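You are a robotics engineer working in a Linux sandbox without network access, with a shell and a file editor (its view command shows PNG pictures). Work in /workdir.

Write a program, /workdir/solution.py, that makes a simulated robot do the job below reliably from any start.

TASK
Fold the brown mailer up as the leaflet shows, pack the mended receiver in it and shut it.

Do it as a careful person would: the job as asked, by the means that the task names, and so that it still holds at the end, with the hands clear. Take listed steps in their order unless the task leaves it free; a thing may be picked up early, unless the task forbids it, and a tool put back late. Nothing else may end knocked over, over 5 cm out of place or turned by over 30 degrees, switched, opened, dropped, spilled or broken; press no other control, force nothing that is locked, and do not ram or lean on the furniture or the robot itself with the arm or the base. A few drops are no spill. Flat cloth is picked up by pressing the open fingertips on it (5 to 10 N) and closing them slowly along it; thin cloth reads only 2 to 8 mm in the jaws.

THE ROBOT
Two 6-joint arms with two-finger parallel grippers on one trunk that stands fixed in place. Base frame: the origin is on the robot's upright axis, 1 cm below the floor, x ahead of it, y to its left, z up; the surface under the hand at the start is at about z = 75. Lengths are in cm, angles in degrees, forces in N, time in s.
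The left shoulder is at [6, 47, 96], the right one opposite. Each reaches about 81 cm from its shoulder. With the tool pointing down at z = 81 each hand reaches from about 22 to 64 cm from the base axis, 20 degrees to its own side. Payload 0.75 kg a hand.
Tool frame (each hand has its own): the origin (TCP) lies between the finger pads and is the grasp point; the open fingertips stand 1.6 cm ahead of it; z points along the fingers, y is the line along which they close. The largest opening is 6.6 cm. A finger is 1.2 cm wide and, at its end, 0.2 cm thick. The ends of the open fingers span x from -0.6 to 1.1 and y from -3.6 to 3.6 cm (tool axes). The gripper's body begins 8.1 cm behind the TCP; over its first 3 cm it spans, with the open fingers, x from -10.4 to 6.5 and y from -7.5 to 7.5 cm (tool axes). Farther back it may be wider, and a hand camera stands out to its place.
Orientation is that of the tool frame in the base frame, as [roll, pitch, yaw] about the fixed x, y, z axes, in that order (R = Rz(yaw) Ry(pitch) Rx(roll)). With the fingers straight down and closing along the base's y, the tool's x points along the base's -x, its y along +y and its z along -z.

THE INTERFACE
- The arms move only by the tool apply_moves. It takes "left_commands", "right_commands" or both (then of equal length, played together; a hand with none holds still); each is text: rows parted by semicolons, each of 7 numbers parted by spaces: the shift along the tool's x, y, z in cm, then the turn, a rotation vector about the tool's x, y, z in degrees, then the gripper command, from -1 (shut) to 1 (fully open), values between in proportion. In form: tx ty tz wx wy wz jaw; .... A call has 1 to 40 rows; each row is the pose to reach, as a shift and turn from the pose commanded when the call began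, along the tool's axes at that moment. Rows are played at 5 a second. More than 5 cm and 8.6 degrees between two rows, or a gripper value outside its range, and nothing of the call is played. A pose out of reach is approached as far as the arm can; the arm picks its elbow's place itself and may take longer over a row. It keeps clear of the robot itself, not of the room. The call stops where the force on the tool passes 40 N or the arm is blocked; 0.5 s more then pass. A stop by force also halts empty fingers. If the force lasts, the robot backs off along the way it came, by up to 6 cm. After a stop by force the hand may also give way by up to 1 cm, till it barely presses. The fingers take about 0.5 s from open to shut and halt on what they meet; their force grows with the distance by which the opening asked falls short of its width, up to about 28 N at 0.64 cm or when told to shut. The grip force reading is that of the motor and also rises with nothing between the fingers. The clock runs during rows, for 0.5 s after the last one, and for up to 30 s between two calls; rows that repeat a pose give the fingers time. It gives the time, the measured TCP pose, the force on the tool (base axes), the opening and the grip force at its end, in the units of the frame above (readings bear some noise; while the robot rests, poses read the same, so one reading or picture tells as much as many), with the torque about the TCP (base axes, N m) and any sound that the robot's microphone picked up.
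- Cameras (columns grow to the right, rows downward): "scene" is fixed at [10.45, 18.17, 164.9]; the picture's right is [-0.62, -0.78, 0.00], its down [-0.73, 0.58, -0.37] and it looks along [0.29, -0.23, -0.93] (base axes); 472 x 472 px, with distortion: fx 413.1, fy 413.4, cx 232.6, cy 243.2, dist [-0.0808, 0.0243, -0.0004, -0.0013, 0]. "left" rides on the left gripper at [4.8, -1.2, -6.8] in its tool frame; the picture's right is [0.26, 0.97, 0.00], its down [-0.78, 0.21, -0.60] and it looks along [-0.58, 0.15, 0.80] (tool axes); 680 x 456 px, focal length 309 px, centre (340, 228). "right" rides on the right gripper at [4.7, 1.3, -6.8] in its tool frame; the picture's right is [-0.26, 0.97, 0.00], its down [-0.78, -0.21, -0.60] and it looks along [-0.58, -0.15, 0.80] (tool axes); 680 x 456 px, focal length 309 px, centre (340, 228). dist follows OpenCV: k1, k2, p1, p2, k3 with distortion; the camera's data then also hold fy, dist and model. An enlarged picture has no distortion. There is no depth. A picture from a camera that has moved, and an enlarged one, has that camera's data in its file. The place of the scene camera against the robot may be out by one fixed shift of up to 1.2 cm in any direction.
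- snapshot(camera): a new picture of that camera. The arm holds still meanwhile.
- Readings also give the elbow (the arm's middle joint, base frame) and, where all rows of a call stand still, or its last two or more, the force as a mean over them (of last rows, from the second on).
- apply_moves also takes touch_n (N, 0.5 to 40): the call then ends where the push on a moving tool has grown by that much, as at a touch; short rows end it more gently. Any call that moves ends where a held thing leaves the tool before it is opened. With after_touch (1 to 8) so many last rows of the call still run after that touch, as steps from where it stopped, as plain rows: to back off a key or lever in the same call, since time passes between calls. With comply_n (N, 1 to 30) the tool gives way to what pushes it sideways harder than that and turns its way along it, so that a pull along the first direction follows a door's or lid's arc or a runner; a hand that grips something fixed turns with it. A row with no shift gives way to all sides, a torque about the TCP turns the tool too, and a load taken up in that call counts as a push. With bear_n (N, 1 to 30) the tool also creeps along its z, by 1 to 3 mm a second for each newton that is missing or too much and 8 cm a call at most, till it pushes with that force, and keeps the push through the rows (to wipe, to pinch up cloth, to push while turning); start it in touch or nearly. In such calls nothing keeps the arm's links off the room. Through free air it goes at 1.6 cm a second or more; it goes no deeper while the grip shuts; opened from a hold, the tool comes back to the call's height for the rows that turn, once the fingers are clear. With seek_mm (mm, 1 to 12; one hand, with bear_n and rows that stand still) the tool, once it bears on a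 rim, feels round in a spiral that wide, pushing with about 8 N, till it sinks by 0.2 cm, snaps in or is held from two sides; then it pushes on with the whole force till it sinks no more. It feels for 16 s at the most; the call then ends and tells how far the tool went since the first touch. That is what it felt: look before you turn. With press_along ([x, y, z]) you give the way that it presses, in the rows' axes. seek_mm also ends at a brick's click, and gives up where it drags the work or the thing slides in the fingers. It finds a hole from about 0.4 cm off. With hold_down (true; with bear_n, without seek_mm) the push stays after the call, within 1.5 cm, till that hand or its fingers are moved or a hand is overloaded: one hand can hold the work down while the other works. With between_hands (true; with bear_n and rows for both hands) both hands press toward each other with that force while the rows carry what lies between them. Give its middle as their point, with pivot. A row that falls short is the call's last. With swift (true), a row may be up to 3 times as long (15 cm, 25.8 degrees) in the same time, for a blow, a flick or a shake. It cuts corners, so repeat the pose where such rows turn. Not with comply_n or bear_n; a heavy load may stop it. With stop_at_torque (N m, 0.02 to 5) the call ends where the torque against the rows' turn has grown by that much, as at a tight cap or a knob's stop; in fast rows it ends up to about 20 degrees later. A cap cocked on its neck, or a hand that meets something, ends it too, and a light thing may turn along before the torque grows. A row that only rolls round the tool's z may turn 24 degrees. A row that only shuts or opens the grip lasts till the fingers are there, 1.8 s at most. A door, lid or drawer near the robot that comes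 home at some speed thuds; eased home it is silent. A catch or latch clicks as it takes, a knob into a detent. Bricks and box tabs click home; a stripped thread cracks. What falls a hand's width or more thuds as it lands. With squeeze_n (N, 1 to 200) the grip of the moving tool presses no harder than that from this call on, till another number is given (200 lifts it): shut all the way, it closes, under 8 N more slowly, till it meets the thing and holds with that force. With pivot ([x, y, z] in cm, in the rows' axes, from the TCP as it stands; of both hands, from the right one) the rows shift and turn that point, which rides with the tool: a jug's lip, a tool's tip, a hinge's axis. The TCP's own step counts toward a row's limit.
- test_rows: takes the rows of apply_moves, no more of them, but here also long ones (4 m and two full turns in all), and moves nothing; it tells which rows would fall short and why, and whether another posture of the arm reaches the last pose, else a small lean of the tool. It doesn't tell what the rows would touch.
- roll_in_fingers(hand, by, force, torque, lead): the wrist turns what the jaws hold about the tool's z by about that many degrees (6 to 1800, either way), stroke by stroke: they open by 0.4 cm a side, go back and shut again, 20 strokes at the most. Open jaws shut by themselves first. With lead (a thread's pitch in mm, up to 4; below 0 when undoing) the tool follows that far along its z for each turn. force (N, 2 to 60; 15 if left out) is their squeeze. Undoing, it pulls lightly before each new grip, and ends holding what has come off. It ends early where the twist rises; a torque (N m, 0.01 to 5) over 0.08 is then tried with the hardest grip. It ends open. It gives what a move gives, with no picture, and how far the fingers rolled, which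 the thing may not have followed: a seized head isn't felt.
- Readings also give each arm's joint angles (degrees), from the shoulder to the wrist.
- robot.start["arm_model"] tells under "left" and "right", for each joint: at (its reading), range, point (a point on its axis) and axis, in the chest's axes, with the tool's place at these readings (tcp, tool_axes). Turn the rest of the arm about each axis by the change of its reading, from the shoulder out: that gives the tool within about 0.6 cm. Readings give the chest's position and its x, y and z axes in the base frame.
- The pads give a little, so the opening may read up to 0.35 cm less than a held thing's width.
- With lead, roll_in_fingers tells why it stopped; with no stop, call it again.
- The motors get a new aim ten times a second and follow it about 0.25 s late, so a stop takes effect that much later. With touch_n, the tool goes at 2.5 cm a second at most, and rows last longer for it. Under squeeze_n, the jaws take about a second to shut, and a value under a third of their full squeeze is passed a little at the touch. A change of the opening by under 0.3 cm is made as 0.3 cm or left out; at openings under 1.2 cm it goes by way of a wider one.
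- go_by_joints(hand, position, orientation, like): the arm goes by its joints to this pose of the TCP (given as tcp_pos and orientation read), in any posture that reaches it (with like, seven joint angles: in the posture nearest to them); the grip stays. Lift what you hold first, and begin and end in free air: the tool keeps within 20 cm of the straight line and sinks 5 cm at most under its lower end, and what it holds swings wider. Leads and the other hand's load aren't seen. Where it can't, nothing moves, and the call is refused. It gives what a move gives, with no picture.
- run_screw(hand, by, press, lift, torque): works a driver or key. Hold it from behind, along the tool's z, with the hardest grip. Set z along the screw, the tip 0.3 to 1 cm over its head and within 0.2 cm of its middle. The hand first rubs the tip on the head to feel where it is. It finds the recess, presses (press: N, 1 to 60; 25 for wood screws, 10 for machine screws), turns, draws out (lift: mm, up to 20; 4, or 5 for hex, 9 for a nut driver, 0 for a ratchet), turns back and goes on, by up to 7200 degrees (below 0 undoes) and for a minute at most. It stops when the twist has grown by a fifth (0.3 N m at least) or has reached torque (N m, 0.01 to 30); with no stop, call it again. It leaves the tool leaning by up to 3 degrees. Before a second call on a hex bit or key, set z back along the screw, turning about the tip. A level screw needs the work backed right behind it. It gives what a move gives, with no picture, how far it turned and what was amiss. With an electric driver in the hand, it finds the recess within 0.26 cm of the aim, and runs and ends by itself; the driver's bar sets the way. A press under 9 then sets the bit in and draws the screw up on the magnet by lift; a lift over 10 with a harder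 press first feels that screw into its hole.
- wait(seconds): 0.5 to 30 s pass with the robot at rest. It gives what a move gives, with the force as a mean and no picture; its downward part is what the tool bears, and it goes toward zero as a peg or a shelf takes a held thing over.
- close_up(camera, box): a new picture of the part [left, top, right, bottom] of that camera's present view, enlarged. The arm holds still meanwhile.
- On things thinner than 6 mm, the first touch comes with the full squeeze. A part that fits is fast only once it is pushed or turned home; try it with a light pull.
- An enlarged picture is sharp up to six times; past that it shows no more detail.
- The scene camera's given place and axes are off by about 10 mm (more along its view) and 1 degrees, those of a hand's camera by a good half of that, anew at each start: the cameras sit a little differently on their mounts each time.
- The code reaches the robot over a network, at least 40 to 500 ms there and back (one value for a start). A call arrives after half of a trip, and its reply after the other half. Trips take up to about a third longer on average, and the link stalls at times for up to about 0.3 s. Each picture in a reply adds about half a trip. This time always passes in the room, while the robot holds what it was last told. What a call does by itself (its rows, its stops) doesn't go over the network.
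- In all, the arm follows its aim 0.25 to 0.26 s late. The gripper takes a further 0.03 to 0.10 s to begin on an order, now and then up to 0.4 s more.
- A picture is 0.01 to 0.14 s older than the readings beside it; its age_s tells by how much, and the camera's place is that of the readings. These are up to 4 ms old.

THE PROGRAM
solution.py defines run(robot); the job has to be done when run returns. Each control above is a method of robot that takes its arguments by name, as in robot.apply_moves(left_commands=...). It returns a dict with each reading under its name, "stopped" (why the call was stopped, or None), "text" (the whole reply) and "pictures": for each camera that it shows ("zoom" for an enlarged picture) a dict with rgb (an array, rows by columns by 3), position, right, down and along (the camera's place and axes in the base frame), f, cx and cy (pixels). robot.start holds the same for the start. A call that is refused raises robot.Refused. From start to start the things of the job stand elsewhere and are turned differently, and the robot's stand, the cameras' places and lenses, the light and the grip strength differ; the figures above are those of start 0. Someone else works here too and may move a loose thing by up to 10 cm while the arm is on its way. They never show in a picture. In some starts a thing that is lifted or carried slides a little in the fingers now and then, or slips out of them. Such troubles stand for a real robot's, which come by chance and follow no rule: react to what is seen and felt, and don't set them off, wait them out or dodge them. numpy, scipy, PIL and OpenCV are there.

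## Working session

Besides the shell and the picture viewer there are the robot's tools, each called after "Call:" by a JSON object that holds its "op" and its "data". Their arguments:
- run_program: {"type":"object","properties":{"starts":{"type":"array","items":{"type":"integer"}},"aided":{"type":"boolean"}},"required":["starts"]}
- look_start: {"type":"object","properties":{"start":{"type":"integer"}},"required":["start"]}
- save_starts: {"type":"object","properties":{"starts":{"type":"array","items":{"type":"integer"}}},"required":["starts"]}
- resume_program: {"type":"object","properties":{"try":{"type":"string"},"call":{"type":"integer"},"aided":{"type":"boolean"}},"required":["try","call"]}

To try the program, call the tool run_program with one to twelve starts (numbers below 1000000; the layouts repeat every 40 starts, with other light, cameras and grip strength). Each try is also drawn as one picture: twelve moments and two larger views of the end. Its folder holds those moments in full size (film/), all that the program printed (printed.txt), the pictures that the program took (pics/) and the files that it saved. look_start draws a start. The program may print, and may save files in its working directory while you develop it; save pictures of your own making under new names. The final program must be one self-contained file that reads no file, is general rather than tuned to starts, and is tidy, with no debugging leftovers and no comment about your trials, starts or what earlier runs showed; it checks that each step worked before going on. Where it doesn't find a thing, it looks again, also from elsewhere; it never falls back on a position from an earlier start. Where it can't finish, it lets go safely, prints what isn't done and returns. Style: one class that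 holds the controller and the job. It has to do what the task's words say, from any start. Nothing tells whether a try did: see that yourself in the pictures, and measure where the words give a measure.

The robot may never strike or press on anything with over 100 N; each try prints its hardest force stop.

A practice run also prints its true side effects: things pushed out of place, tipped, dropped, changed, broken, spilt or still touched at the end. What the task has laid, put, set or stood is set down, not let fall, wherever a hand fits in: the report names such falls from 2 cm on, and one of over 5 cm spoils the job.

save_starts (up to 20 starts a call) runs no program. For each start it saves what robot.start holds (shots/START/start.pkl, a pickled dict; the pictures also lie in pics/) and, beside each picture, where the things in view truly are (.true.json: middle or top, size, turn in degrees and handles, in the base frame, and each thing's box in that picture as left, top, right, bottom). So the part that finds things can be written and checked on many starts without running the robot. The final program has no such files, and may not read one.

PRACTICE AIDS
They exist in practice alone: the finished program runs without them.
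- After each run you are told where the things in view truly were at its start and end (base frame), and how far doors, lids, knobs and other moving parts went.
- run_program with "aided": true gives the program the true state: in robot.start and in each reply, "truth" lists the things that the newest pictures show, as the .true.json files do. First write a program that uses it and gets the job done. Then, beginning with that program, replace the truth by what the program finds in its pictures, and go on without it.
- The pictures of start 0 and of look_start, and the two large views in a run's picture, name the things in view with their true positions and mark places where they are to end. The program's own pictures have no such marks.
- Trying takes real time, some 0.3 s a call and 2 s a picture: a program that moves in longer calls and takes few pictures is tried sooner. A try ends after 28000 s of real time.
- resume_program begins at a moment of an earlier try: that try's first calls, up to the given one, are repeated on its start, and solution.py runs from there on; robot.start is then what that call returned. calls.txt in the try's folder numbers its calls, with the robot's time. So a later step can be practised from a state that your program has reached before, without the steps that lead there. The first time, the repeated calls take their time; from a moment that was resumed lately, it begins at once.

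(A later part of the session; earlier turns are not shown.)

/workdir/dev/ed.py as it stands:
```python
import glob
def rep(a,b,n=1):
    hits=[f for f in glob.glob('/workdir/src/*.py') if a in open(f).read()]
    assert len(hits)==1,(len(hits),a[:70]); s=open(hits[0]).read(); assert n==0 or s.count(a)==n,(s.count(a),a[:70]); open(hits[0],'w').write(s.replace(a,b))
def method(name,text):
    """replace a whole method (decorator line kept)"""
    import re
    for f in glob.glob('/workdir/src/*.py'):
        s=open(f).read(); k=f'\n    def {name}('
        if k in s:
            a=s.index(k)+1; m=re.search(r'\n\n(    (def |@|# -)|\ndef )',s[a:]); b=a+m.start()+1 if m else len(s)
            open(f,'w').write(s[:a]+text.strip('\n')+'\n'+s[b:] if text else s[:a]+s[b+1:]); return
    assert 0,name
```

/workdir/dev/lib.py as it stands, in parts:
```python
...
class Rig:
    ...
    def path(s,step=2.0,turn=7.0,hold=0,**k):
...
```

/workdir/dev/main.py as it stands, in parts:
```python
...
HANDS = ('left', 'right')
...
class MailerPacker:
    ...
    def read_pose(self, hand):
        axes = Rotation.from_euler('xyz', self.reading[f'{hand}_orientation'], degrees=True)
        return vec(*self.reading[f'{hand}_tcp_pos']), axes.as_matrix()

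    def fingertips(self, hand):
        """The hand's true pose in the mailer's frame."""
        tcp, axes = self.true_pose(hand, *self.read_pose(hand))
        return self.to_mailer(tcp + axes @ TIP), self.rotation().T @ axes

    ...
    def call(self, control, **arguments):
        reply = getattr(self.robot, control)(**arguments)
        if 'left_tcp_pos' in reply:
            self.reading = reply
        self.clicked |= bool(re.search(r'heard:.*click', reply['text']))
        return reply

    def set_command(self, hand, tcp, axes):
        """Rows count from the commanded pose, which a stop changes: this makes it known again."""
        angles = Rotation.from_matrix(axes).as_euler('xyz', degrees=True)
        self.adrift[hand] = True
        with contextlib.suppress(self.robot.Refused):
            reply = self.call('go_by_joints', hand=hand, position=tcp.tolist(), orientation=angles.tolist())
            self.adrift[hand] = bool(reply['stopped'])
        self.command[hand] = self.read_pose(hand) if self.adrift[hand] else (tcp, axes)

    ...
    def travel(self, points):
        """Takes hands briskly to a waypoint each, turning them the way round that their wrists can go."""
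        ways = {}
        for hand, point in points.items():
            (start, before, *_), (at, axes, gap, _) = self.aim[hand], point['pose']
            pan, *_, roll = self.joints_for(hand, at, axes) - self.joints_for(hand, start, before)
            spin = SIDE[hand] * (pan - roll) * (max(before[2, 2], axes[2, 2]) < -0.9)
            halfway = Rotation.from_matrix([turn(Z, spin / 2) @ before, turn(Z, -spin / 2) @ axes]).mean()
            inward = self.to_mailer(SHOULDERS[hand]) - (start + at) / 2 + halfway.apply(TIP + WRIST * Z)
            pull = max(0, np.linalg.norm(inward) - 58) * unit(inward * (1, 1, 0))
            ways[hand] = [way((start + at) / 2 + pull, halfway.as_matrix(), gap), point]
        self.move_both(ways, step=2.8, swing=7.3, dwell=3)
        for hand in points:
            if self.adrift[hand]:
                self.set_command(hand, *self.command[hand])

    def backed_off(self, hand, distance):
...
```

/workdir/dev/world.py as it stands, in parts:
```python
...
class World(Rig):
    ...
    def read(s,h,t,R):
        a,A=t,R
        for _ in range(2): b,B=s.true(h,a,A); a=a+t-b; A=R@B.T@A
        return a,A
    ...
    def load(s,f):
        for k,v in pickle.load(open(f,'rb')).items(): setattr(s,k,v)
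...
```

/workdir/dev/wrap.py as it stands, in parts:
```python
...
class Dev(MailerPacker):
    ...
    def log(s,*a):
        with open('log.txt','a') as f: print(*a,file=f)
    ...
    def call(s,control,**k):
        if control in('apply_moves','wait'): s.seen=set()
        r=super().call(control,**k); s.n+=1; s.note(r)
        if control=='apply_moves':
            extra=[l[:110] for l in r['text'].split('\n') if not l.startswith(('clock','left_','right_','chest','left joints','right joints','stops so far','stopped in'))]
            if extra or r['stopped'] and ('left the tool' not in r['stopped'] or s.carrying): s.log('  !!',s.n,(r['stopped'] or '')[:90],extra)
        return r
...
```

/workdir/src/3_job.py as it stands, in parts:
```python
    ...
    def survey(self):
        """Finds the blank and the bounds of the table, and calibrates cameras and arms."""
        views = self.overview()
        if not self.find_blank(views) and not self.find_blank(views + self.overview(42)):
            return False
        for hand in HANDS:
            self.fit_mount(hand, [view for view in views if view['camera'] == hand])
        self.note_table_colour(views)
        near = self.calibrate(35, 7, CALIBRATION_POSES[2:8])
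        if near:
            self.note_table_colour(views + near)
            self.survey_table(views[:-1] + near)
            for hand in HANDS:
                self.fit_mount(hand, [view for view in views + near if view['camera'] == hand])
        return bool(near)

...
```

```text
truly, at the end (base frame, cm): brown mailer right wall top middle [37.0, -4.5, 78.9], turned to 91.3 degrees (shut 90.0, open 0.0); brown mailer left wall top middle [37.1, 11.5, 79.0], turned to 81.9 degrees (shut 90.0, open 0.0); brown mailer right outer wall middle [37.0, -4.8, 76.3], turned to 89.5 degrees (shut 90.0, open 0.0); brown mailer left outer wall middle [37.1, 11.9, 76.3], turned to 89.5 degrees (shut 90.0, open 0.0); brown mailer right lid wing middle [37.1, -3.7, 76.8], turned to 88.8 degrees (shut 90.0, open 0.0); brown mailer left lid wing middle [37.1, 10.7, 76.8], turned to 88.8 degrees (shut 90.0, open 0.0); brown mailer right inner wall middle [37.0, -4.1, 76.3], turned to 88.0 degrees (shut 90.0, open 0.0); brown mailer left inner wall middle [37.1, 11.2, 76.4], turned to 97.2 degrees (shut 90.0, open 0.0); brown mailer lid middle [37.1, 3.5, 78.7], turned to 91.5 degrees (shut 90.0, open 0.0); racing wheel middle [34.9, -32.8, 77.0], turned -2.0 degrees; racing wheel middle [43.3, -33.1, 77.0], turned -2.0 degrees; brown mailer front wall middle [31.9, 3.5, 76.2], turned to 89.3 degrees (shut 90.0, open 0.0); brown mailer tuck flap middle [32.2, 3.5, 76.1], turned to 88.0 degrees (shut 90.0, open 0.0); brown mailer back wall middle [42.1, 3.5, 76.3], turned to 91.2 degrees (shut 90.0, open 0.0); wheel board middle [38.9, -36.3, 74.0], turned -92.0 degrees; racing wheel middle [43.1, -39.9, 77.0], turned 178.0 degrees
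truly, parts that move: brown mailer right inner wall turns from 90 (shut) to 0 (open) degrees: -0 at the start, -0 to 108.6 on the way, 88 at the end; brown mailer right wall top turns from 90 (shut) to 0 (open) degrees: -0 at the start, -0.5 to 98.3 on the way, 91.3 at the end; brown mailer right outer wall turns from 90 (shut) to 0 (open) degrees: -0 at the start, -0 to 89.9 on the way, 89.5 at the end; brown mailer front wall turns from 90 (shut) to 0 (open) degrees: 0 at the start, 0 to 149.8 on the way, 89.3 at the end; brown mailer left outer wall turns from 90 (shut) to 0 (open) degrees: -0 at the start, -0 to 90.3 on the way, 89.5 at the end; brown mailer left front ear turns from 90 (shut) to 0 (open) degrees: -0 at the start, -40.6 to 148.1 on the way, 89.4 at the end; brown mailer right front ear turns from 90 (shut) to 0 (open) degrees: -0 at the start, -40.6 to 153.6 on the way, 89.4 at the end; brown mailer right back ear turns from 90 (shut) to 0 (open) degrees: 0 at the start, -27.8 to 153.1 on the way, 89.4 at the end
The receiver is packed and the mailer is shut.

start 78: the program ran to its end; ended at 1277 s after 464 calls; force stops 0; side effects: none; picture: runs/120_start78/film.png
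truly, at the start (base frame, cm): brown mailer middle [29.7, 4.7, 74.7], turned -62.0 degrees; mended receiver middle [53.3, -17.3, 75.7], turned -106.0 degrees; brown mailer inside top [30.0, 4.9, 74.8], turned -62.0 degrees; brown mailer right inner wall middle [37.5, -10.2, 74.7], turned to -0.0 degrees (shut 90.0, open 0.0); brown mailer right wall top middle [36.2, -7.7, 74.7], turned to -0.0 degrees (shut 90.0, open 0.0); brown mailer right front ear middle [27.6, -7.9, 74.7], turned to -0.0 degrees (shut 90.0, open 0.0); brown mailer back wall middle [36.6, 8.4, 74.7], turned to -0.0 degrees (shut 90.0, open 0.0); brown mailer right outer wall middle [34.8, -5.0, 74.7], turned to -0.0 degrees (shut 90.0, open 0.0); brown mailer left back ear middle [31.7, 17.3, 74.7], turned to 0.0 degrees (shut 90.0, open 0.0); brown mailer left outer wall middle [24.5, 14.4, 74.7], turned to -0.0 degrees (shut 90.0, open 0.0); brown mailer lid middle [43.3, 11.9, 74.7], turned to -0.0 degrees (shut 90.0, open 0.0); brown mailer left lid wing middle [39.1, 20.0, 74.7], turned to 0.0 degrees (shut 90.0, open 0.0); brown mailer left wall top middle [23.1, 17.1, 74.7], turned to -0.0 degrees (shut 90.0, open 0.0); brown mailer right back ear middle [41.2, -0.8, 74.7], turned to 0.0 degrees (shut 90.0, open 0.0); brown mailer left inner wall middle [21.8, 19.6, 74.7], turned to -0.0 degrees (shut 90.0, open 0.0); brown mailer front wall middle [22.8, 1.1, 74.7], turned to 0.0 degrees (shut 90.0, open 0.0)
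truly, at the end (base frame, cm): brown mailer middle [36.9, 3.4, 74.7], turned -90.0 degrees; mended receiver middle [55.2, -28.8, 75.7], turned -96.0 degrees; brown mailer inside top [37.3, 3.4, 74.8], turned -90.0 degrees; brown mailer right lid wing middle [41.8, -5.7, 85.0], turned to 1.2 degrees (shut 90.0, open 0.0); brown mailer left lid wing middle [41.7, 12.5, 85.0], turned to 2.8 degrees (shut 90.0, open 0.0); brown mailer right wall top middle [36.9, -4.6, 80.0], turned to 85.3 degrees (shut 90.0, open 0.0); brown mailer tuck flap middle [41.4, 3.4, 92.2], turned to -0.3 degrees (shut 90.0, open 0.0); brown mailer right outer wall middle [36.9, -4.9, 77.3], turned to 89.5 degrees (shut 90.0, open 0.0); brown mailer right inner wall middle [36.9, -4.2, 77.4], turned to 93.9 degrees (shut 90.0, open 0.0); brown mailer right back ear middle [39.9, -4.6, 77.2], turned to 89.4 degrees (shut 90.0, open 0.0); brown mailer left inner wall middle [36.8, 20.3, 74.7], turned to -0.1 degrees (shut 90.0, open 0.0); brown mailer left wall top middle [36.8, 17.4, 74.7], turned to -0.0 degrees (shut 90.0, open 0.0); brown mailer left front ear middle [34.0, 11.6, 77.1], turned to 85.8 degrees (shut 90.0, open 0.0); brown mailer left back ear middle [39.8, 11.6, 77.2], turned to 85.9 degrees (shut 90.0, open 0.0); brown mailer lid middle [41.8, 3.4, 84.9], turned to 5.1 degrees (shut 90.0, open 0.0); brown mailer left outer wall middle [36.9, 14.4, 74.7], turned to 0.4 degrees (shut 90.0, open 0.0)
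truly, parts that move: brown mailer right inner wall turns from 90 (shut) to 0 (open) degrees: -0 at the start, -0 to 109.1 on the way, 93.9 at the end; brown mailer right wall top turns from 90 (shut) to 0 (open) degrees: -0 at the start, -0.6 to 98.1 on the way, 85.3 at the end; brown mailer right front ear turns from 90 (shut) to 0 (open) degrees: -0 at the start, -30 to 152.2 on the way, 89.4 at the end; brown mailer back wall turns from 90 (shut) to 0 (open) degrees: -0 at the start, -0 to 141.8 on the way, 88.6 at the end; brown mailer right outer wall turns from 90 (shut) to 0 (open) degrees: -0 at the start, -0 to 90.4 on the way, 89.5 at the end; brown mailer left back ear turns from 90 (shut) to 0 (open) degrees: 0 at the start, -31.5 to 150.7 on the way, 85.9 at the end; brown mailer left outer wall turns from 90 (shut) to 0 (open) degrees: -0 at the start, -0 to 1 on the way, 0.4 at the end; brown mailer lid turns from 90 (shut) to 0 (open) degrees: -0 at the start, -0 to 20.9 on the way, 5.1 at the end
Not done: folding the left side wall, packing the receiver, creasing the tuck flap, folding the left wing, folding the right wing, shutting the lid

start 79: the program ran to its end; ended at 984 s after 365 calls; force stops 0; side effects: none; picture: runs/120_start79/film.png
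truly, at the start (base frame, cm): brown mailer middle [29.7, 3.2, 75.0], turned -62.0 degrees; mended receiver middle [25.8, -26.8, 76.0], turned 46.0 degrees; brown mailer inside top [30.0, 3.4, 75.1], turned -62.0 degrees; brown mailer back wall middle [36.6, 6.9, 75.0], turned to -0.0 degrees (shut 90.0, open 0.0); brown mailer right inner wall middle [37.6, -11.7, 75.0], turned to -0.0 degrees (shut 90.0, open 0.0); brown mailer lid middle [43.3, 10.4, 75.0], turned to -0.0 degrees (shut 90.0, open 0.0); brown mailer right back ear middle [41.3, -2.2, 75.0], turned to 0.0 degrees (shut 90.0, open 0.0); brown mailer left back ear middle [31.7, 15.8, 75.0], turned to 0.0 degrees (shut 90.0, open 0.0); brown mailer right wall top middle [36.2, -9.1, 75.0], turned to -0.0 degrees (shut 90.0, open 0.0); brown mailer right outer wall middle [34.8, -6.5, 75.0], turned to -0.0 degrees (shut 90.0, open 0.0); brown mailer left outer wall middle [24.5, 12.9, 75.0], turned to -0.0 degrees (shut 90.0, open 0.0); brown mailer right lid wing middle [47.7, 2.4, 75.0], turned to 0.0 degrees (shut 90.0, open 0.0); brown mailer front wall middle [22.8, -0.4, 75.0], turned to 0.0 degrees (shut 90.0, open 0.0); brown mailer left lid wing middle [39.1, 18.5, 75.0], turned to 0.0 degrees (shut 90.0, open 0.0); brown mailer left wall top middle [23.1, 15.6, 75.0], turned to -0.0 degrees (shut 90.0, open 0.0); brown mailer right front ear middle [27.7, -9.4, 75.0], turned to -0.0 degrees (shut 90.0, open 0.0)
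truly, at the end (base frame, cm): brown mailer left wall top middle [36.7, 10.0, 80.3], turned to 87.3 degrees (shut 90.0, open 0.0); brown mailer right wall top middle [37.4, -6.0, 80.3], turned to 94.5 degrees (shut 90.0, open 0.0); brown mailer right outer wall middle [37.4, -6.3, 77.7], turned to 89.5 degrees (shut 90.0, open 0.0); brown mailer left outer wall middle [36.7, 10.4, 77.7], turned to 89.5 degrees (shut 90.0, open 0.0); brown mailer right lid wing middle [37.4, -5.2, 78.1], turned to 88.8 degrees (shut 90.0, open 0.0); brown mailer left lid wing middle [36.8, 9.3, 78.1], turned to 88.8 degrees (shut 90.0, open 0.0); brown mailer left inner wall middle [36.8, 9.7, 77.8], turned to 91.9 degrees (shut 90.0, open 0.0); brown mailer right inner wall middle [37.4, -5.6, 77.7], turned to 84.7 degrees (shut 90.0, open 0.0); brown mailer lid middle [37.1, 2.0, 80.1], turned to 91.5 degrees (shut 90.0, open 0.0); brown mailer front wall middle [31.9, 1.8, 77.6], turned to 89.3 degrees (shut 90.0, open 0.0); brown mailer tuck flap middle [32.2, 1.8, 77.5], turned to 88.0 degrees (shut 90.0, open 0.0); brown mailer back wall middle [42.2, 2.2, 77.7], turned to 91.2 degrees (shut 90.0, open 0.0); racing wheel middle [35.8, -46.8, 78.4], turned -4.0 degrees; racing wheel middle [27.4, -46.3, 78.4], turned -4.0 degrees; car battery middle [48.4, -46.9, 75.9], turned -94.0 degrees; leaflet middle [70.4, -3.0, 88.1], turned -94.0 degrees
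truly, parts that move: brown mailer back wall turns from 90 (shut) to 0 (open) degrees: -0 at the start, -0 to 148.1 on the way, 91.2 at the end; brown mailer right inner wall turns from 90 (shut) to 0 (open) degrees: -0 at the start, -0 to 105.8 on the way, 84.7 at the end; brown mailer lid turns from 90 (shut) to 0 (open) degrees: -0 at the start, -5.6 to 91.5 on the way, 91.5 at the end; brown mailer right back ear turns from 90 (shut) to 0 (open) degrees: 0 at the start, -27.8 to 153.4 on the way, 89.4 at the end; brown mailer left back ear turns from 90 (shut) to 0 (open) degrees: 0 at the start, -27.8 to 151.4 on the way, 89.4 at the end; brown mailer right wall top turns from 90 (shut) to 0 (open) degrees: -0 at the start, -0.6 to 98.2 on the way, 94.5 at the end; brown mailer right outer wall turns from 90 (shut) to 0 (open) degrees: -0 at the start, -0 to 90.4 on the way, 89.5 at the end; brown mailer left outer wall turns from 90 (shut) to 0 (open) degrees: -0 at the start, -0 to 90.4 on the way, 89.5 at the end
The receiver is packed and the mailer is shut.

start 62: the program ran to its end; ended at 1056 s after 377 calls; force stops 0; side effects: none; picture: runs/120_start62/film.png
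truly, at the start (base frame, cm): brown mailer middle [29.6, -5.9, 74.0], turned -72.0 degrees; mended receiver middle [43.2, -19.3, 75.1], turned -158.0 degrees; brown mailer inside top [30.0, -5.7, 74.2], turned -72.0 degrees; brown mailer right inner wall middle [34.8, -21.9, 74.0], turned to -0.0 degrees (shut 90.0, open 0.0); racing wheel middle [34.9, -46.6, 77.5], turned -2.0 degrees; brown mailer right wall top middle [33.9, -19.2, 74.0], turned to -0.0 degrees (shut 90.0, open 0.0); car battery middle [47.6, -46.3, 75.0], turned -92.0 degrees; brown mailer right back ear middle [40.0, -13.3, 74.0], turned to 0.0 degrees (shut 90.0, open 0.0); brown mailer right outer wall middle [33.0, -16.3, 74.0], turned to -0.0 degrees (shut 90.0, open 0.0); racing wheel middle [26.6, -46.2, 77.5], turned -2.0 degrees; brown mailer right lid wing middle [47.2, -9.8, 74.0], turned to 0.0 degrees (shut 90.0, open 0.0); brown mailer left outer wall middle [26.3, 4.6, 74.0], turned to -0.0 degrees (shut 90.0, open 0.0); brown mailer left back ear middle [33.8, 6.2, 74.0], turned to 0.0 degrees (shut 90.0, open 0.0); brown mailer left wall top middle [25.4, 7.5, 74.0], turned to -0.0 degrees (shut 90.0, open 0.0); racing wheel middle [34.7, -53.4, 77.5], turned 178.0 degrees; brown mailer right front ear middle [25.4, -17.9, 74.0], turned to -0.0 degrees (shut 90.0, open 0.0)
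truly, at the end (base frame, cm): brown mailer right wall top middle [37.2, -5.5, 79.3], turned to 94.6 degrees (shut 90.0, open 0.0); brown mailer left wall top middle [36.7, 10.5, 79.4], turned to 87.2 degrees (shut 90.0, open 0.0); brown mailer right outer wall middle [37.2, -5.9, 76.7], turned to 89.5 degrees (shut 90.0, open 0.0); brown mailer right lid wing middle [37.2, -4.8, 77.2], turned to 88.8 degrees (shut 90.0, open 0.0); brown mailer left outer wall middle [36.7, 10.8, 76.7], turned to 89.5 degrees (shut 90.0, open 0.0); brown mailer right inner wall middle [37.2, -5.2, 76.7], turned to 84.6 degrees (shut 90.0, open 0.0); brown mailer left lid wing middle [36.8, 9.7, 77.2], turned to 88.8 degrees (shut 90.0, open 0.0); brown mailer left inner wall middle [36.7, 10.1, 76.8], turned to 92.0 degrees (shut 90.0, open 0.0); brown mailer lid middle [37.0, 2.5, 79.1], turned to 91.5 degrees (shut 90.0, open 0.0); brown mailer front wall middle [31.8, 2.3, 76.7], turned to 89.3 degrees (shut 90.0, open 0.0); brown mailer tuck flap middle [32.1, 2.3, 76.6], turned to 88.0 degrees (shut 90.0, open 0.0); brown mailer back wall middle [42.0, 2.6, 76.7], turned to 91.2 degrees (shut 90.0, open 0.0); racing wheel middle [26.6, -46.2, 77.5], turned -2.0 degrees; leaflet middle [68.4, -1.8, 87.2], turned -92.0 degrees; car battery middle [47.6, -46.3, 75.0], turned -92.0 degrees; wheel board middle [30.5, -49.8, 74.5], turned -92.0 degrees
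truly, parts that move: brown mailer right inner wall turns from 90 (shut) to 0 (open) degrees: -0 at the start, -0 to 104.5 on the way, 84.6 at the end; brown mailer right wall top turns from 90 (shut) to 0 (open) degrees: -0 at the start, -0.6 to 98.4 on the way, 94.6 at the end; brown mailer right back ear turns from 90 (shut) to 0 (open) degrees: 0 at the start, -29.2 to 152.3 on the way, 89.4 at the end; brown mailer right outer wall turns from 90 (shut) to 0 (open) degrees: -0 at the start, -0 to 90.4 on the way, 89.5 at the end; brown mailer right lid wing turns from 90 (shut) to 0 (open) degrees: 0 at the start, 0 to 150.9 on the way, 88.8 at the end; brown mailer left outer wall turns from 90 (shut) to 0 (open) degrees: -0 at the start, -0 to 90.4 on the way, 89.5 at the end; brown mailer left back ear turns from 90 (shut) to 0 (open) degrees: 0 at the start, -29.2 to 150.6 on the way, 89.4 at the end; brown mailer left wall top turns from 90 (shut) to 0 (open) degrees: -0 at the start, -4.3 to 98.3 on the way, 87.2 at the end
The receiver is packed and the mailer is shut.

start 21: the program ran to its end; ended at 967 s after 354 calls; force stops 0; side effects: none; picture: runs/120_start21/film.png
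truly, at the start (base frame, cm): brown mailer middle [37.2, 6.4, 74.3], turned -95.0 degrees; mended receiver middle [53.9, -18.9, 75.3], turned -1.0 degrees; brown mailer inside top [37.6, 6.4, 74.4], turned -95.0 degrees; brown mailer left front ear middle [30.4, 17.2, 74.3], turned to -0.0 degrees (shut 90.0, open 0.0); brown mailer left outer wall middle [38.1, 17.4, 74.3], turned to -0.0 degrees (shut 90.0, open 0.0); brown mailer front wall middle [29.4, 7.1, 74.3], turned to 0.0 degrees (shut 90.0, open 0.0); brown mailer left wall top middle [38.4, 20.3, 74.3], turned to -0.0 degrees (shut 90.0, open 0.0); brown mailer left inner wall middle [38.6, 23.2, 74.3], turned to -0.0 degrees (shut 90.0, open 0.0); brown mailer left back ear middle [45.7, 15.9, 74.3], turned to 0.0 degrees (shut 90.0, open 0.0); brown mailer back wall middle [45.0, 5.7, 74.3], turned to -0.0 degrees (shut 90.0, open 0.0); brown mailer right front ear middle [28.7, -3.1, 74.3], turned to -0.0 degrees (shut 90.0, open 0.0); brown mailer right outer wall middle [36.3, -4.6, 74.3], turned to -0.0 degrees (shut 90.0, open 0.0); brown mailer right inner wall middle [35.8, -10.4, 74.3], turned to -0.0 degrees (shut 90.0, open 0.0); brown mailer right wall top middle [36.0, -7.5, 74.3], turned to -0.0 degrees (shut 90.0, open 0.0); brown mailer left lid wing middle [53.4, 14.2, 74.3], turned to 0.0 degrees (shut 90.0, open 0.0); brown mailer right back ear middle [44.0, -4.4, 74.3], turned to 0.0 degrees (shut 90.0, open 0.0)
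truly, at the end (base frame, cm): brown mailer right wall top middle [38.1, -4.8, 79.6], turned to 85.1 degrees (shut 90.0, open 0.0); brown mailer left wall top middle [37.8, 11.2, 79.6], turned to 83.1 degrees (shut 90.0, open 0.0); brown mailer right outer wall middle [38.1, -5.1, 76.9], turned to 89.5 degrees (shut 90.0, open 0.0); brown mailer left outer wall middle [37.8, 11.6, 76.9], turned to 89.5 degrees (shut 90.0, open 0.0); brown mailer right lid wing middle [38.2, -4.0, 77.4], turned to 88.8 degrees (shut 90.0, open 0.0); brown mailer right inner wall middle [38.1, -4.4, 77.1], turned to 94.1 degrees (shut 90.0, open 0.0); brown mailer left lid wing middle [37.9, 10.4, 77.4], turned to 88.8 degrees (shut 90.0, open 0.0); brown mailer left inner wall middle [37.8, 10.8, 77.1], turned to 96.0 degrees (shut 90.0, open 0.0); brown mailer lid middle [38.0, 3.2, 79.3], turned to 91.5 degrees (shut 90.0, open 0.0); brown mailer front wall middle [32.8, 3.1, 76.9], turned to 89.3 degrees (shut 90.0, open 0.0); brown mailer tuck flap middle [33.1, 3.1, 76.8], turned to 88.0 degrees (shut 90.0, open 0.0); brown mailer back wall middle [43.0, 3.3, 76.9], turned to 91.2 degrees (shut 90.0, open 0.0); racing wheel middle [38.1, -38.2, 77.7], turned -4.0 degrees; racing wheel middle [29.7, -37.6, 77.7], turned -4.0 degrees; wheel board middle [33.5, -41.3, 74.7], turned -94.0 degrees; car battery middle [50.7, -38.4, 75.2], turned -94.0 degrees
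truly, parts that move: brown mailer left front ear turns from 90 (shut) to 0 (open) degrees: -0 at the start, -28.5 to 146.1 on the way, 89.4 at the end; brown mailer left outer wall turns from 90 (shut) to 0 (open) degrees: -0 at the start, -0 to 90.4 on the way, 89.5 at the end; brown mailer front wall turns from 90 (shut) to 0 (open) degrees: 0 at the start, 0 to 147 on the way, 89.3 at the end; brown mailer left wall top turns from 90 (shut) to 0 (open) degrees: -0 at the start, -0 to 99 on the way, 83.1 at the end; brown mailer left inner wall turns from 90 (shut) to 0 (open) degrees: -0 at the start, -0 to 109.6 on the way, 96 at the end; brown mailer left back ear turns from 90 (shut) to 0 (open) degrees: 0 at the start, -29.7 to 152.8 on the way, 89.4 at the end; brown mailer back wall turns from 90 (shut) to 0 (open) degrees: -0 at the start, -0 to 116.9 on the way, 91.2 at the end; brown mailer right front ear turns from 90 (shut) to 0 (open) degrees: -0 at the start, -28.5 to 152.4 on the way, 89.4 at the end
The receiver is packed and the mailer is shut.
```

```bash
cd /workdir; ./sm 120 | cut -c1-220; for d in runs/120_*; do echo $d $(grep -E "sweep_wing .*[lr]w=1[0-9][0-9]" $d/log.txt | cut -c21-); done
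```

```text
21 9:latch9c 10:latch9c | ['LID=92 tk=88']
62 9:latch9c 10:latch11c | ['LID=92 tk=88']
70 3:crack_front_wallx2.0 9:latch7c 10:latch7c | ['LID=92 tk=88']
71 9:latch9c 10:latch9c | ['LID=92 tk=88']
72 9:latch9c 10:latch9c | ['LID=92 tk=88']
74 9:latch9c 10:latch9c | ['LID=92 tk=88']
75 9:latch7c 10:latch9c | ['LID=92 tk=88']
77 9:latch7c 10:latch9c | ['LID=92 tk=88']
78 9:latch20c 10:raise_side_wallx8.0 10:latch56 | []
79 9:latch9c 10:latch9c | ['LID=92 tk=88']
runs/120_start21 l[-0.2 0.2 0.1]g0.0 LID=1 lw=144 r[0.2 0.2 0. ]g0.0 LID=1 rw=147
runs/120_start62 l[-0.2 0.3 0.1]g0.0 LID=-8 lw=142 r[0.1 0.5 0.2]g0.0 rw=150
runs/120_start70 l[-0. 0.3 0. ]g0.0 LID=1 lw=148 r[0.1 0.3 0.1]g0.0 LID=1 rw=148
runs/120_start71 l[-0.1 0.1 0.1]g0.0 LID=1 lw=147 r[0.1 0.4 0.1]g0.0 LID=1 rw=149
runs/120_start72 l[-0.2 0.2 0.2]g0.0 LID=-3 lw=142 r[0.1 0.3 0.2]g0.0 LID=-3 rw=148
runs/120_start74 l[-0.2 0.3 0.1]g0.0 LID=1 lw=146 r[0.1 0.2 0.2]g0.0 LID=2 rw=149
runs/120_start75 l[-0.1 0.2 0.1]g0.0 LID=1 lw=144 r[0.1 0.3 0.1]g0.0 LID=1 rw=150
runs/120_start77 l[-0.1 0.2 0.2]g0.0 LID=-5 lw=143 r[0.2 0.4 0.3]g0.0 LID=-4 rw=148
runs/120_start78
runs/120_start79 l[-0. 0.3 0.2]g0.0 LID=-6 lw=147 r[0.2 0.4 0.2]g0.0 LID=-5 rw=149
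```

```bash
cd /workdir; V=2 ./lg 120/78 9 10 | grep -v -E "travel|withdraw" | cut -c1-150 | head -90; grep -E "arms|find" runs/120_start78/log.txt | cut -c1-120
```

```text
#### runs/120_start78
== 9 folding the right side wall n212 clock547 real537
 look 212 at[36.5 4.2 74.2 -89.4] err[.6 .2 -.3 .6] BW=80/79 LID=7/7 rI=-1/? rO=-9/0 rT=15/? 1s
  213 carry l[0 0 .1]g0.2
  214 carry l[-.1 .2 -.1]g0.2
 look 215 at[35.8 4.2 74.2 -90.2] err[.7 .2 -.3 -.2] rbe=89/87 rfe=88/87 0s
  216 erect_back_wall r[0 0 .1]g0.0
  217 erect_back_wall r[.2 .4 .3]g0.0 BW=93 LID=11 rw=7
  218 erect_back_wall r[0 -.2 .2]g0.0 LID=8 rw=1
  219 raise_side_wall r[0 .1 .2]g0.0
  220 raise_side_wall l[-.1 0 -.1]g0.2 BW=87
  221 raise_side_wall r[.6 .8 .1]g0.0 rO=5 rT=5 rI=4
  222 raise_side_wall l[-.4 .3 -.1]g0.2 rO=9 rT=8 rI=8
  223 raise_side_wall r[-.1 -.2 .2]g4.6 rO=80 rT=18
  224 raise_side_wall r[-.3 -.4 .1]g5.7 rfe=90 rbe=90 rO=90 rT=58 rI=12
  227 roll_side_wall r[-.3 0 .2]g2.5 rT=98 rI=51
  228 latch_side_wall r[-.3 .4 .8]g2.2 rI=59
  229 latch_side_wall r[-.5 0 .9]g1.7 rI=62
  230 latch_side_wall r[-.4 .3 .8]g2.3 rI=56
  231 latch_side_wall r[-.5 -.1 .8]g1.7 rI=63
  232 latch_side_wall r[-.4 .3 .9]g2.3 rI=56
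  233 latch_side_wall r[-.5 0 .9]g1.7 rI=63
  234 latch_side_wall r[-.4 .3 .9]g2.3 rI=55
  235 latch_side_wall r[-.6 -.1 .9]g1.7 rI=63
  236 latch_side_wall r[-.8 .1 1.5]g1.7
  237 latch_side_wall r[-.3 .1 .9]g2.2 rfe=87 rbe=87 rO=52 rT=58 rI=38
  238 latch_side_wall r[-.3 0 1.6]g0.3
  239 latch_side_wall r[.4 -.1 -0]g0.3 rbe=82 rO=43 rT=72 rI=49
  240 latch_side_wall r[-.3 .2 .7]g0.3 rO=50 rT=57 rI=38
  243 release l[.2 .8 1.2]g3.6 FW=85
 look 247 at[36.2 3.7 74.2 -89] err[.2 .2 -.3 0] BW=82/? LID=13/8 rI=50/38 rO=51/50 rT=59/57 1s
 look 247 at[36.3 3.7 74.2 -89] err[.3 .2 -.3 0] FW=89/? 1s
  248 hold_front l[.2 .9 1.4]g3.4
  249 hold_front l[.5 1 1.5]g3.4
  250 hold_front l[.6 1.1 1.4]g0.2 FW=88
 look 251 at[37.2 3.9 74.2 -88.2] err[.4 .2 -.3 .8] 0s
  252 erect_back_wall r[0 0 0]g0.0
  253 erect_back_wall r[.4 .7 .7]g0.0 FW=93 LID=14 rbe=87 rw=5
  254 erect_back_wall r[0 0 .1]g0.0 FW=87 BW=90 LID=8 rw=1
  255 roll_side_wall r[-.1 0 .1]g6.3
  256 roll_side_wall r[.3 .3 -.1]g5.3 rO=78 rT=62
  257 roll_side_wall r[0 -.3 -0]g2.4 rO=88 rT=89 rI=66
  258 latch_side_wall r[-.1 -.1 0]g2.2 rbe=89 rT=95
  259 latch_side_wall r[-.1 -.3 -0]g1.1 rfe=90 rT=70 rI=109
 !! 260 ['heard: click']
  260 latch_side_wall r[-.1 -.3 .1]g0.9 rT=82 rI=99
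  261 latch_side_wall r[0 .1 -0]g2.3 LID=5
  262 latch_side_wall r[0 .2 .7]g0.3
  263 latch_side_wall r[.4 .2 .1]g0.4 rT=85 rI=94
  264 latch_side_wall r[.1 -.1 .1]g0.3
  266 release l[.3 .8 1.4]g3.6
 look 270 at[37.2 4 74.2 -88.4] err[.6 .2 -.3 .6] BW=90/? LID=3/5 rI=96/94 rO=90/90 rT=90/85 2s
== 10 folding the left side wall n270 clock711 real734
 look 270 at[37.2 4 74.2 -88.4] err[.6 .2 -.3 .6] BW=90/? lI=12/0 lO=-2/? lT=-5/0 LID=3/5 rI=96/94 rO=90/90 rT=90/85 2s
 look 270 at[37.2 4 74.2 -88.4] err[.6 .2 -.3 .6] FW=90/? 1s
  271 hold_front r[-.1 .3 .1]g3.4
  272 hold_front r[0 .1 .1]g3.4
  273 hold_front r[0 .1 0]g0.2
 look 274 at[37.2 4 74.2 -88.4] err[.6 .2 -.3 -.4] lbe=87/86 lfe=86/86 0s
  275 raise_side_wall l[.6 .7 1]g0.0
  276 raise_side_wall r[0 0 0]g0.2
  277 raise_side_wall l[.7 .7 1.4]g0.0 FW=91
  278 raise_side_wall r[.1 0 .1]g0.2
  279 raise_side_wall l[.5 .4 1.5]g4.6
  280 raise_side_wall l[.4 .5 1.1]g5.6
  281 roll_side_wall l[.4 .7 1.3]g2.6
  282 latch_side_wall l[.5 .7 1.1]g2.3
  283 latch_side_wall l[.4 .7 1.1]g0.4
  284 latch_side_wall l[.3 .6 .9]g0.3
  285 latch_side_wall l[.3 .8 1.3]g2.3
  286 latch_side_wall l[.1 .7 1.7]g0.3
  287 latch_side_wall l[-1 .1 -.5]g0.3
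  288 latch_side_wall l[.2 .6 1.1]g0.3
  290 release r[0 -.1 -0]g3.6
 look 294 at[37.2 3.9 74.2 -88.4] err[.7 .2 -.3 -.4] BW=94/? lI=12/0 lO=-4/? lT=-3/0 LID=-2/5 rI=96/94 rO=90/90 rT=90/85 2s
 look 294 at[36.6 3.9 74.2 -90] err[.1 .2 -.3 -2] FW=98/? 1s
  295 hold_front r[-.1 .2 0]g4.1
  296 hold_front r[0 .1 0]g4.1
  297 hold_front r[.1 0 .1]g0.2
  298 carry r[-.2 .1 .3]g0.2
  299 carry r[0 -.3 .1]g0.2
 look 300 at[37.6 3.8 74.2 -90] err[.5 .2 -.3 0] lbe=86/86 lfe=86/86 0s
  301 raise_side_wall l[.5 .6 1]g0.0
  302 raise_side_wall r[-.1 .1 -.1]g0.2
  303 raise_side_wall l[.6 .8 1.5]g0.0
  304 raise_side_wall r[.2 0 .1]g0.2
  305 raise_side_wall l[.5 .5 1.4]g4.6
  306 raise_side_wall l[.3 .6 1.1]g5.6
  307 roll_side_wall l[.1 .9 1.2]g2.6
  308 latch_side_wall l[.3 .9 1.1]g2.3
== 0 finding the mailer n2 clock2 real1
  find True at[ 31.    4.   74.5 -63. ] err[ 1.3 -0.7 -0.1 -1. ]
  arms True at[ 30.3   4.9  74.4 -62.2] err[ 0.6  0.2 -0.1 -0.2] 1s
  arms True at[ 30.3   4.9  74.4 -62.1] err[ 0.6  0.2 -0.1 -0.1] 1s
  arms True at[ 37.4   6.9  74.2 -91.1] err[ 0.6  0.2 -0.3 -0.1] 1s
  arms True at[ 37.4   6.9  74.2 -91.1] err[ 0.6  0.2 -0.3 -0.1] 1s
```

```bash
cd /workdir; sed -n '222,252p' runs/120_start78/calls.txt | cut -c1-260; grep -n go_by runs/120_start78/calls.txt | cut -c1-200; V=2 ./lg 120/78 9 9 | grep -E "travel|withdraw" | cut -c1-150; python3 -c "
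import pickle
for n in (9,10):
    d=pickle.load(open(f'runs/120_start78/step{n}.pkl','rb')); print(d['adrift'], d['command']['left'][0].round(2), d['reading']['left_tcp_pos'], d['reading']['left_orientation'])
    from scipy.spatial.transform import Rotation as R
    print(R.from_matrix(d['command']['left'][1]).as_euler('xyz',degrees=True).round(1))
"
```

```text
222 576.4 s apply_moves
223 580.2 s apply_moves
224 582.7 s apply_moves
225 586.7 s apply_moves
226 587.5 s go_by_joints
227 588.2 s go_by_joints
228 590.3 s apply_moves
229 593.7 s apply_moves
230 595.8 s apply_moves
231 599.5 s apply_moves
232 601.6 s apply_moves
233 605.0 s apply_moves
234 606.7 s apply_moves
235 610.1 s apply_moves
236 613.4 s apply_moves
237 617.5 s apply_moves
238 619.6 s apply_moves
239 622.6 s apply_moves
240 626.3 s apply_moves
241 630.3 s apply_moves
242 631.1 s go_by_joints
243 634.8 s apply_moves
244 636.8 s apply_moves
245 639.8 s apply_moves
246 639.9 s snapshot
247 640.1 s snapshot
248 646.0 s apply_moves
249 648.8 s apply_moves
250 652.0 s apply_moves
251 652.1 s snapshot
252 657.4 s apply_moves
1:1 0.8 s go_by_joints
2:2 1.6 s go_by_joints
226:226 587.5 s go_by_joints
227:227 588.2 s go_by_joints
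242:242 631.1 s go_by_joints
  241 travel r[-.2 .3 .8]g6.6
  244 withdraw l[.1 .5 1]g3.6
  245 travel l[.1 .4 1]g6.6
  265 travel r[0 0 -0]g6.6
  267 withdraw l[.3 .7 1]g3.6
  268 travel l[0 .5 1.1]g6.6
{'left': False, 'right': False} [30.36  8.1  77.75] [30.99, 7.67, 78.45] [-179.1, 32.0, 90.4]
[-177.9   31.1   90.6]
{'left': False, 'right': False} [35.89 22.09 94.75] [36.08, 22.47, 95.26] [-179.0, -2.2, 90.9]
[-178.8   -3.8   89.7]
```

```bash
cd /workdir; for d in runs/109_* runs/111_* runs/114_* runs/120_*; do n=$(grep go_by $d/calls.txt | awk '$1>2{printf "%s ",$1}'); [ -n "$n" ] && { echo -n "$d: "; for k in $n; do echo -n "$k($(grep -E "^    \. $k " $d/log.txt | awk '{print $3}')) "; done; echo; }; done | cut -c1-250; grep -E "^    \. 22[3-8] " runs/120_start78/log.txt
```

```text
runs/109_start1: 341() 342() 
runs/109_start21: 89() 90() 92() 93() 
runs/109_start33: 223() 224(roll_side_wall) 
runs/109_start36: 112() 113() 115() 116() 130() 131() 133() 134() 
runs/109_start5: 35() 36() 
runs/111_start11: 366() 367() 
runs/111_start13: 227() 228(roll_side_wall) 344() 345() 
runs/111_start14: 246() 247(roll_side_wall) 335() 336() 
runs/111_start21: 238() 239(roll_side_wall) 241() 242(latch_side_wall) 351() 352() 
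runs/111_start4: 50() 51() 53() 54() 363() 364() 
runs/111_start5: 35() 36() 115() 116() 118() 119() 379() 380() 
runs/111_start6: 50() 51() 53() 54() 358() 359() 
runs/111_start7: 229() 230(roll_side_wall) 300() 301() 
runs/111_start9: 340() 341() 
runs/114_start57: 377() 378() 390() 391() 403() 404() 416() 417() 429() 430() 442() 443() 
runs/114_start58: 33() 34() 249() 250(roll_side_wall) 279() 280(roll_side_wall) 
runs/114_start62: 373() 374() 
runs/114_start63: 264() 265(roll_side_wall) 293() 294() 
runs/114_start64: 236() 237(roll_side_wall) 
runs/114_start65: 234() 235(roll_side_wall) 
runs/114_start67: 215() 216(roll_side_wall) 
runs/114_start69: 331() 332() 
runs/120_start21: 254() 255(roll_side_wall) 
runs/120_start62: 247() 248(roll_side_wall) 
runs/120_start70: 337() 338() 
runs/120_start78: 226() 227(roll_side_wall) 242() 
    . 223 raise_side_wall r[-0.1 -0.2  0.2]g4.6 rO=80 rT=18
    . 224 raise_side_wall r[-0.3 -0.4  0.1]g5.7 rfe=90 rbe=90 rO=90 rT=58 rI=12
    . 227 roll_side_wall r[-0.3 -0.   0.2]g2.5 rT=98 rI=51
    . 228 latch_side_wall r[-0.3  0.4  0.8]g2.2 rI=59
```

```bash
cd /workdir; python3 - <<'E'
import sys; sys.path.insert(0,'dev')
from ed import *
method('set_command','''    def set_commands(self, poses):
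        """Rows count from the commanded poses, which any stop changes: this makes them known again."""
        self.adrift.update(dict.fromkeys(poses, True))
        for hand in 3 * list(poses):
            tcp, axes = poses[hand]
            angles = Rotation.from_matrix(axes).as_euler('xyz', degrees=True)
            with contextlib.suppress(self.robot.Refused):
                if self.adrift[hand]:
                    reply = self.call('go_by_joints', hand=hand, position=tcp.tolist(), orientation=angles.tolist())
                    self.adrift[hand] = bool(reply['stopped'])
        self.command.update(poses)
''')
rep('''        self.clicked |= bool(re.search''','''        if reply.get('stopped'):
            self.adrift = dict.fromkeys(HANDS, True)
        self.clicked |= bool(re.search''')
rep('''        for hand in HANDS:
            self.set_command(hand, *self.read_pose(hand))
''','''        self.set_commands({hand: self.read_pose(hand) for hand in HANDS})
        for hand in HANDS:
''')
rep('''                for hand in HANDS:
                    self.set_command(hand, *self.command[hand])
''','''                self.set_commands(self.command)
''')
rep('''        for hand in points:
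            if self.adrift[hand]:
                self.set_command(hand, *self.command[hand])
''','''        self.set_commands({hand: self.command[hand] for hand in points
                           if self.adrift[hand] or np.linalg.norm(self.fingertips(hand)[0] - self.aim[hand][0]) > 0.6})
''')
s=open('dev/wrap.py').read()
if 'GOBY' not in s:
    s=s.replace("        if control=='apply_moves':\n            extra","        if control=='go_by_joints' and r['stopped']: s.log('  !! GOBY',s.n,k['hand'],r['stopped'][:200])\n        if control=='apply_moves' and r['stopped']: s.log('    . stop',s.n,r['stopped'][:200])\n        if control=='apply_moves':\n            extra")
    open('dev/wrap.py','w').write(s)
E
cat runs/1{14,20}_*/log.txt | grep -E "^    \. [0-9]+ travel" | grep -oE "[lr]\[[^]]*\]" | python3 -c "
import sys,numpy as np
a=np.array([np.linalg.norm([float(x) for x in l.strip()[2:-1].split()]) for l in sys.stdin]); print(len(a),np.percentile(a,[50,90,97,99]),(a>.6).sum(),(a>.9).sum())"
./build dev "resume='120_start78/step9',until=11"
```

```text
1914 [0.14142136 0.28284271 0.37416574 0.50990195] 13 10
```

Call:
{"op": "resume_program", "data": {"try": "120_start78", "call": 212, "aided": true}}

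```text
start 78: the program ran to its end; ended at 706 s after 57 calls; force stops 0; side effects: none; picture: runs/121_start78/film.png
truly, at the start (base frame, cm): brown mailer middle [29.7, 4.7, 74.7], turned -62.0 degrees; mended receiver middle [53.3, -17.3, 75.7], turned -106.0 degrees; brown mailer inside top [30.0, 4.9, 74.8], turned -62.0 degrees; brown mailer right inner wall middle [37.5, -10.2, 74.7], turned to -0.0 degrees (shut 90.0, open 0.0); brown mailer right wall top middle [36.2, -7.7, 74.7], turned to -0.0 degrees (shut 90.0, open 0.0); brown mailer right front ear middle [27.6, -7.9, 74.7], turned to -0.0 degrees (shut 90.0, open 0.0); brown mailer back wall middle [36.6, 8.4, 74.7], turned to -0.0 degrees (shut 90.0, open 0.0); brown mailer right outer wall middle [34.8, -5.0, 74.7], turned to -0.0 degrees (shut 90.0, open 0.0); brown mailer left back ear middle [31.7, 17.3, 74.7], turned to 0.0 degrees (shut 90.0, open 0.0); brown mailer left outer wall middle [24.5, 14.4, 74.7], turned to -0.0 degrees (shut 90.0, open 0.0); brown mailer lid middle [43.3, 11.9, 74.7], turned to -0.0 degrees (shut 90.0, open 0.0); brown mailer left lid wing middle [39.1, 20.0, 74.7], turned to 0.0 degrees (shut 90.0, open 0.0); brown mailer left wall top middle [23.1, 17.1, 74.7], turned to -0.0 degrees (shut 90.0, open 0.0); brown mailer right back ear middle [41.2, -0.8, 74.7], turned to 0.0 degrees (shut 90.0, open 0.0); brown mailer left inner wall middle [21.8, 19.6, 74.7], turned to -0.0 degrees (shut 90.0, open 0.0); brown mailer front wall middle [22.8, 1.1, 74.7], turned to 0.0 degrees (shut 90.0, open 0.0)
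truly, at the end (base frame, cm): brown mailer middle [37.0, 3.8, 74.7], turned -90.0 degrees; mended receiver middle [55.2, -28.8, 75.7], turned -96.0 degrees; brown mailer inside top [37.4, 3.8, 74.8], turned -90.0 degrees; brown mailer left lid wing middle [41.7, 12.9, 85.0], turned to 2.7 degrees (shut 90.0, open 0.0); brown mailer right lid wing middle [41.8, -5.3, 85.0], turned to 1.2 degrees (shut 90.0, open 0.0); brown mailer right wall top middle [37.0, -4.2, 80.0], turned to 88.2 degrees (shut 90.0, open 0.0); brown mailer left wall top middle [37.0, 11.8, 79.9], turned to 94.8 degrees (shut 90.0, open 0.0); brown mailer tuck flap middle [41.3, 3.8, 92.2], turned to -0.0 degrees (shut 90.0, open 0.0); brown mailer left outer wall middle [36.9, 12.2, 77.3], turned to 89.5 degrees (shut 90.0, open 0.0); brown mailer right outer wall middle [37.0, -4.5, 77.3], turned to 89.5 degrees (shut 90.0, open 0.0); brown mailer right inner wall middle [37.0, -3.8, 77.4], turned to 91.0 degrees (shut 90.0, open 0.0); brown mailer left inner wall middle [37.0, 11.5, 77.3], turned to 84.4 degrees (shut 90.0, open 0.0); brown mailer right front ear middle [34.1, -4.2, 77.2], turned to 89.4 degrees (shut 90.0, open 0.0); brown mailer left front ear middle [34.0, 11.8, 77.2], turned to 89.4 degrees (shut 90.0, open 0.0); brown mailer left back ear middle [39.9, 11.8, 77.2], turned to 89.4 degrees (shut 90.0, open 0.0); brown mailer right back ear middle [39.9, -4.2, 77.2], turned to 89.4 degrees (shut 90.0, open 0.0)
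truly, parts that move: brown mailer right inner wall turns from 90 (shut) to 0 (open) degrees: -0 at the start, -0 to 101.4 on the way, 91 at the end; brown mailer right wall top turns from 90 (shut) to 0 (open) degrees: -0 at the start, -0.6 to 98.3 on the way, 88.2 at the end; brown mailer right front ear turns from 90 (shut) to 0 (open) degrees: -0 at the start, -30 to 152.2 on the way, 89.4 at the end; brown mailer back wall turns from 90 (shut) to 0 (open) degrees: -0 at the start, -0 to 141.8 on the way, 89.4 at the end; brown mailer right outer wall turns from 90 (shut) to 0 (open) degrees: -0 at the start, -0 to 90.4 on the way, 89.5 at the end; brown mailer left back ear turns from 90 (shut) to 0 (open) degrees: 0 at the start, -31.5 to 150.7 on the way, 89.4 at the end; brown mailer left outer wall turns from 90 (shut) to 0 (open) degrees: -0 at the start, -0 to 90.4 on the way, 89.5 at the end; brown mailer lid turns from 90 (shut) to 0 (open) degrees: -0 at the start, -0 to 20.9 on the way, 4.8 at the end
The receiver is packed and the mailer is shut.
```

```bash
cd /workdir; cat runs/121_start78/log.txt | grep -v -E "withdraw|hold_front|carry|erect" | cut -c1-240 | head -50; grep go_by runs/121_start78/calls.txt
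```

```text
== 9 folding the right side wall n212 clock547 real0
  look 213 at[ 36.5   4.2  74.2 -89.4] err[ 0.6  0.2 -0.3  0.6] BW=80/79 LID=7/7 rI=1/? rO=-8/0 rT=12/? 1s
  look 216 at[ 35.7   4.2  74.2 -90.2] err[ 0.6  0.2 -0.3 -0.2] rbe=88/87 rfe=88/87 0s
    . 220 raise_side_wall r[0.  0.1 0.2]g0.0
    . 221 raise_side_wall l[-0.1 -0.  -0.1]g0.2 BW=87
    . 222 raise_side_wall r[0.6 0.9 0.1]g0.0 rO=4 rT=5 rI=5
    . 223 raise_side_wall l[-0.5  0.4 -0.1]g0.2 rO=9 rT=8 rI=8
    . 224 raise_side_wall r[-0.1 -0.2  0.1]g4.6 rO=80 rT=18
    . 225 raise_side_wall r[-0.3 -0.5  0.1]g5.7 rfe=90 rbe=90 rO=90 rT=60 rI=12
    . 226 roll_side_wall r[-0.2  0.1  0.2]g2.4 rT=98 rI=52
    . 227 latch_side_wall r[-0.2  0.   0.2]g2.2 rI=61
    . 228 latch_side_wall r[-0.5 -0.4  0.2]g1.9 rI=64
    . 229 latch_side_wall r[-0.1 -0.2 -0.1]g2.3
    . 230 latch_side_wall r[-0.1 -0.5 -0.1]g1.3 rT=72 rI=101
  !! 231  ['heard: click']
    . 231 latch_side_wall r[ 0.1 -0.5 -0.6]g0.9 FW=85 rT=80
    . 232 latch_side_wall r[ 0.1 -0.1  0. ]g2.3 FW=89 LID=5 rI=99
    . 233 latch_side_wall r[0.1 0.1 0.8]g0.3
    . 234 latch_side_wall r[0.4 0.2 0.1]g0.4 rT=88 rI=91
    . 235 latch_side_wall r[0.2 0.1 0.1]g0.3
    . 236 travel r[ 0.1  0.2 -0. ]g6.6
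    . 237 release l[-0.  -0.2 -0.1]g3.6
    . 239 travel l[-0. -0. -0.]g6.5
  look 241 at[ 35.3   4.1  74.2 -90.2] err[ 0.5  0.2 -0.3 -0.2] BW=90/? LID=4/? rI=96/91 rO=90/90 rT=90/88 1s
== 10 folding the left side wall n241 clock626 real99
  look 241 at[ 35.4   4.1  74.2 -89.8] err[ 0.6  0.2 -0.3  0.2] BW=90/? lI=13/-0 lO=-1/1 lT=-8/0 LID=4/? rI=96/91 rO=90/90 rT=90/88 2s
  look 241 at[ 35.4   4.1  74.2 -89.8] err[ 0.6  0.2 -0.3  0.2] FW=90/? 1s
  look 247 at[ 37.5   4.1  74.2 -90. ] err[ 0.5  0.3 -0.3  0. ] lbe=86/86 lfe=86/86 0s
    . 248 raise_side_wall l[ 0.  -0.   0.1]g0.0
    . 249 raise_side_wall r[0.1 0.1 0.1]g0.2
    . 250 raise_side_wall l[-0.3  0.4  0.2]g0.0 lO=6 lT=4 lI=4
    . 251 raise_side_wall r[ 0.3  0.2 -0.1]g0.2 lO=12
    . 252 raise_side_wall l[ 0.2 -0.2 -0. ]g4.6 lfe=89 lO=80 lT=17 lI=7
    . 253 raise_side_wall l[ 0.3 -0.4 -0.1]g5.6 lbe=90 lO=90 lT=63 lI=13
    . 254 roll_side_wall l[ 0.5 -0.   0.3]g2.4 lT=98 lI=54
    . 255 latch_side_wall l[0.4 0.2 0.4]g2.4 lI=61
    . 256 latch_side_wall l[ 0.8 -0.5  0.4]g1.9
    . 257 latch_side_wall l[ 0.4 -0.  -0. ]g2.3 lT=93 lI=68
    . 258 latch_side_wall l[ 0.2 -0.4 -0.2]g1.1 lT=70 lI=109
  !! 259  ['heard: click']
    . 259 latch_side_wall l[ 0.2 -0.4  0.1]g0.9 lT=80 lI=100
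    . 260 latch_side_wall l[-0. -0. -0.]g2.3
    . 261 latch_side_wall l[-0.  -0.1  0.5]g0.4
    . 262 latch_side_wall l[-0.2 -0.   0.1]g0.4 lT=95 lI=84
    . 263 latch_side_wall l[ 0.1 -0.1 -0.1]g0.4
    . 264 travel l[ 0.   0.1 -0. ]g6.6
    . 265 release r[ 0.1 -0.   0. ]g3.6
    . 267 travel r[-0.1 -0.   0.1]g6.6
  look 269 at[ 37.7   4.1  74.2 -89.6] err[ 0.7  0.3 -0.3  0.4] BW=92/? lI=96/84 lO=90/90 lT=90/95 LID=2/? rI=96/91 rO=90/90 rT=90/88 2s
END n269 clock705 real192 FW=90 BW=89 LID=5 lfe=89 lbe=89 lw=3 lO=90 lT=95 lI=84 rfe=89 rbe=89 rO=90 rT=88 rI=91
1 0.8 s go_by_joints
2 1.6 s go_by_joints
```

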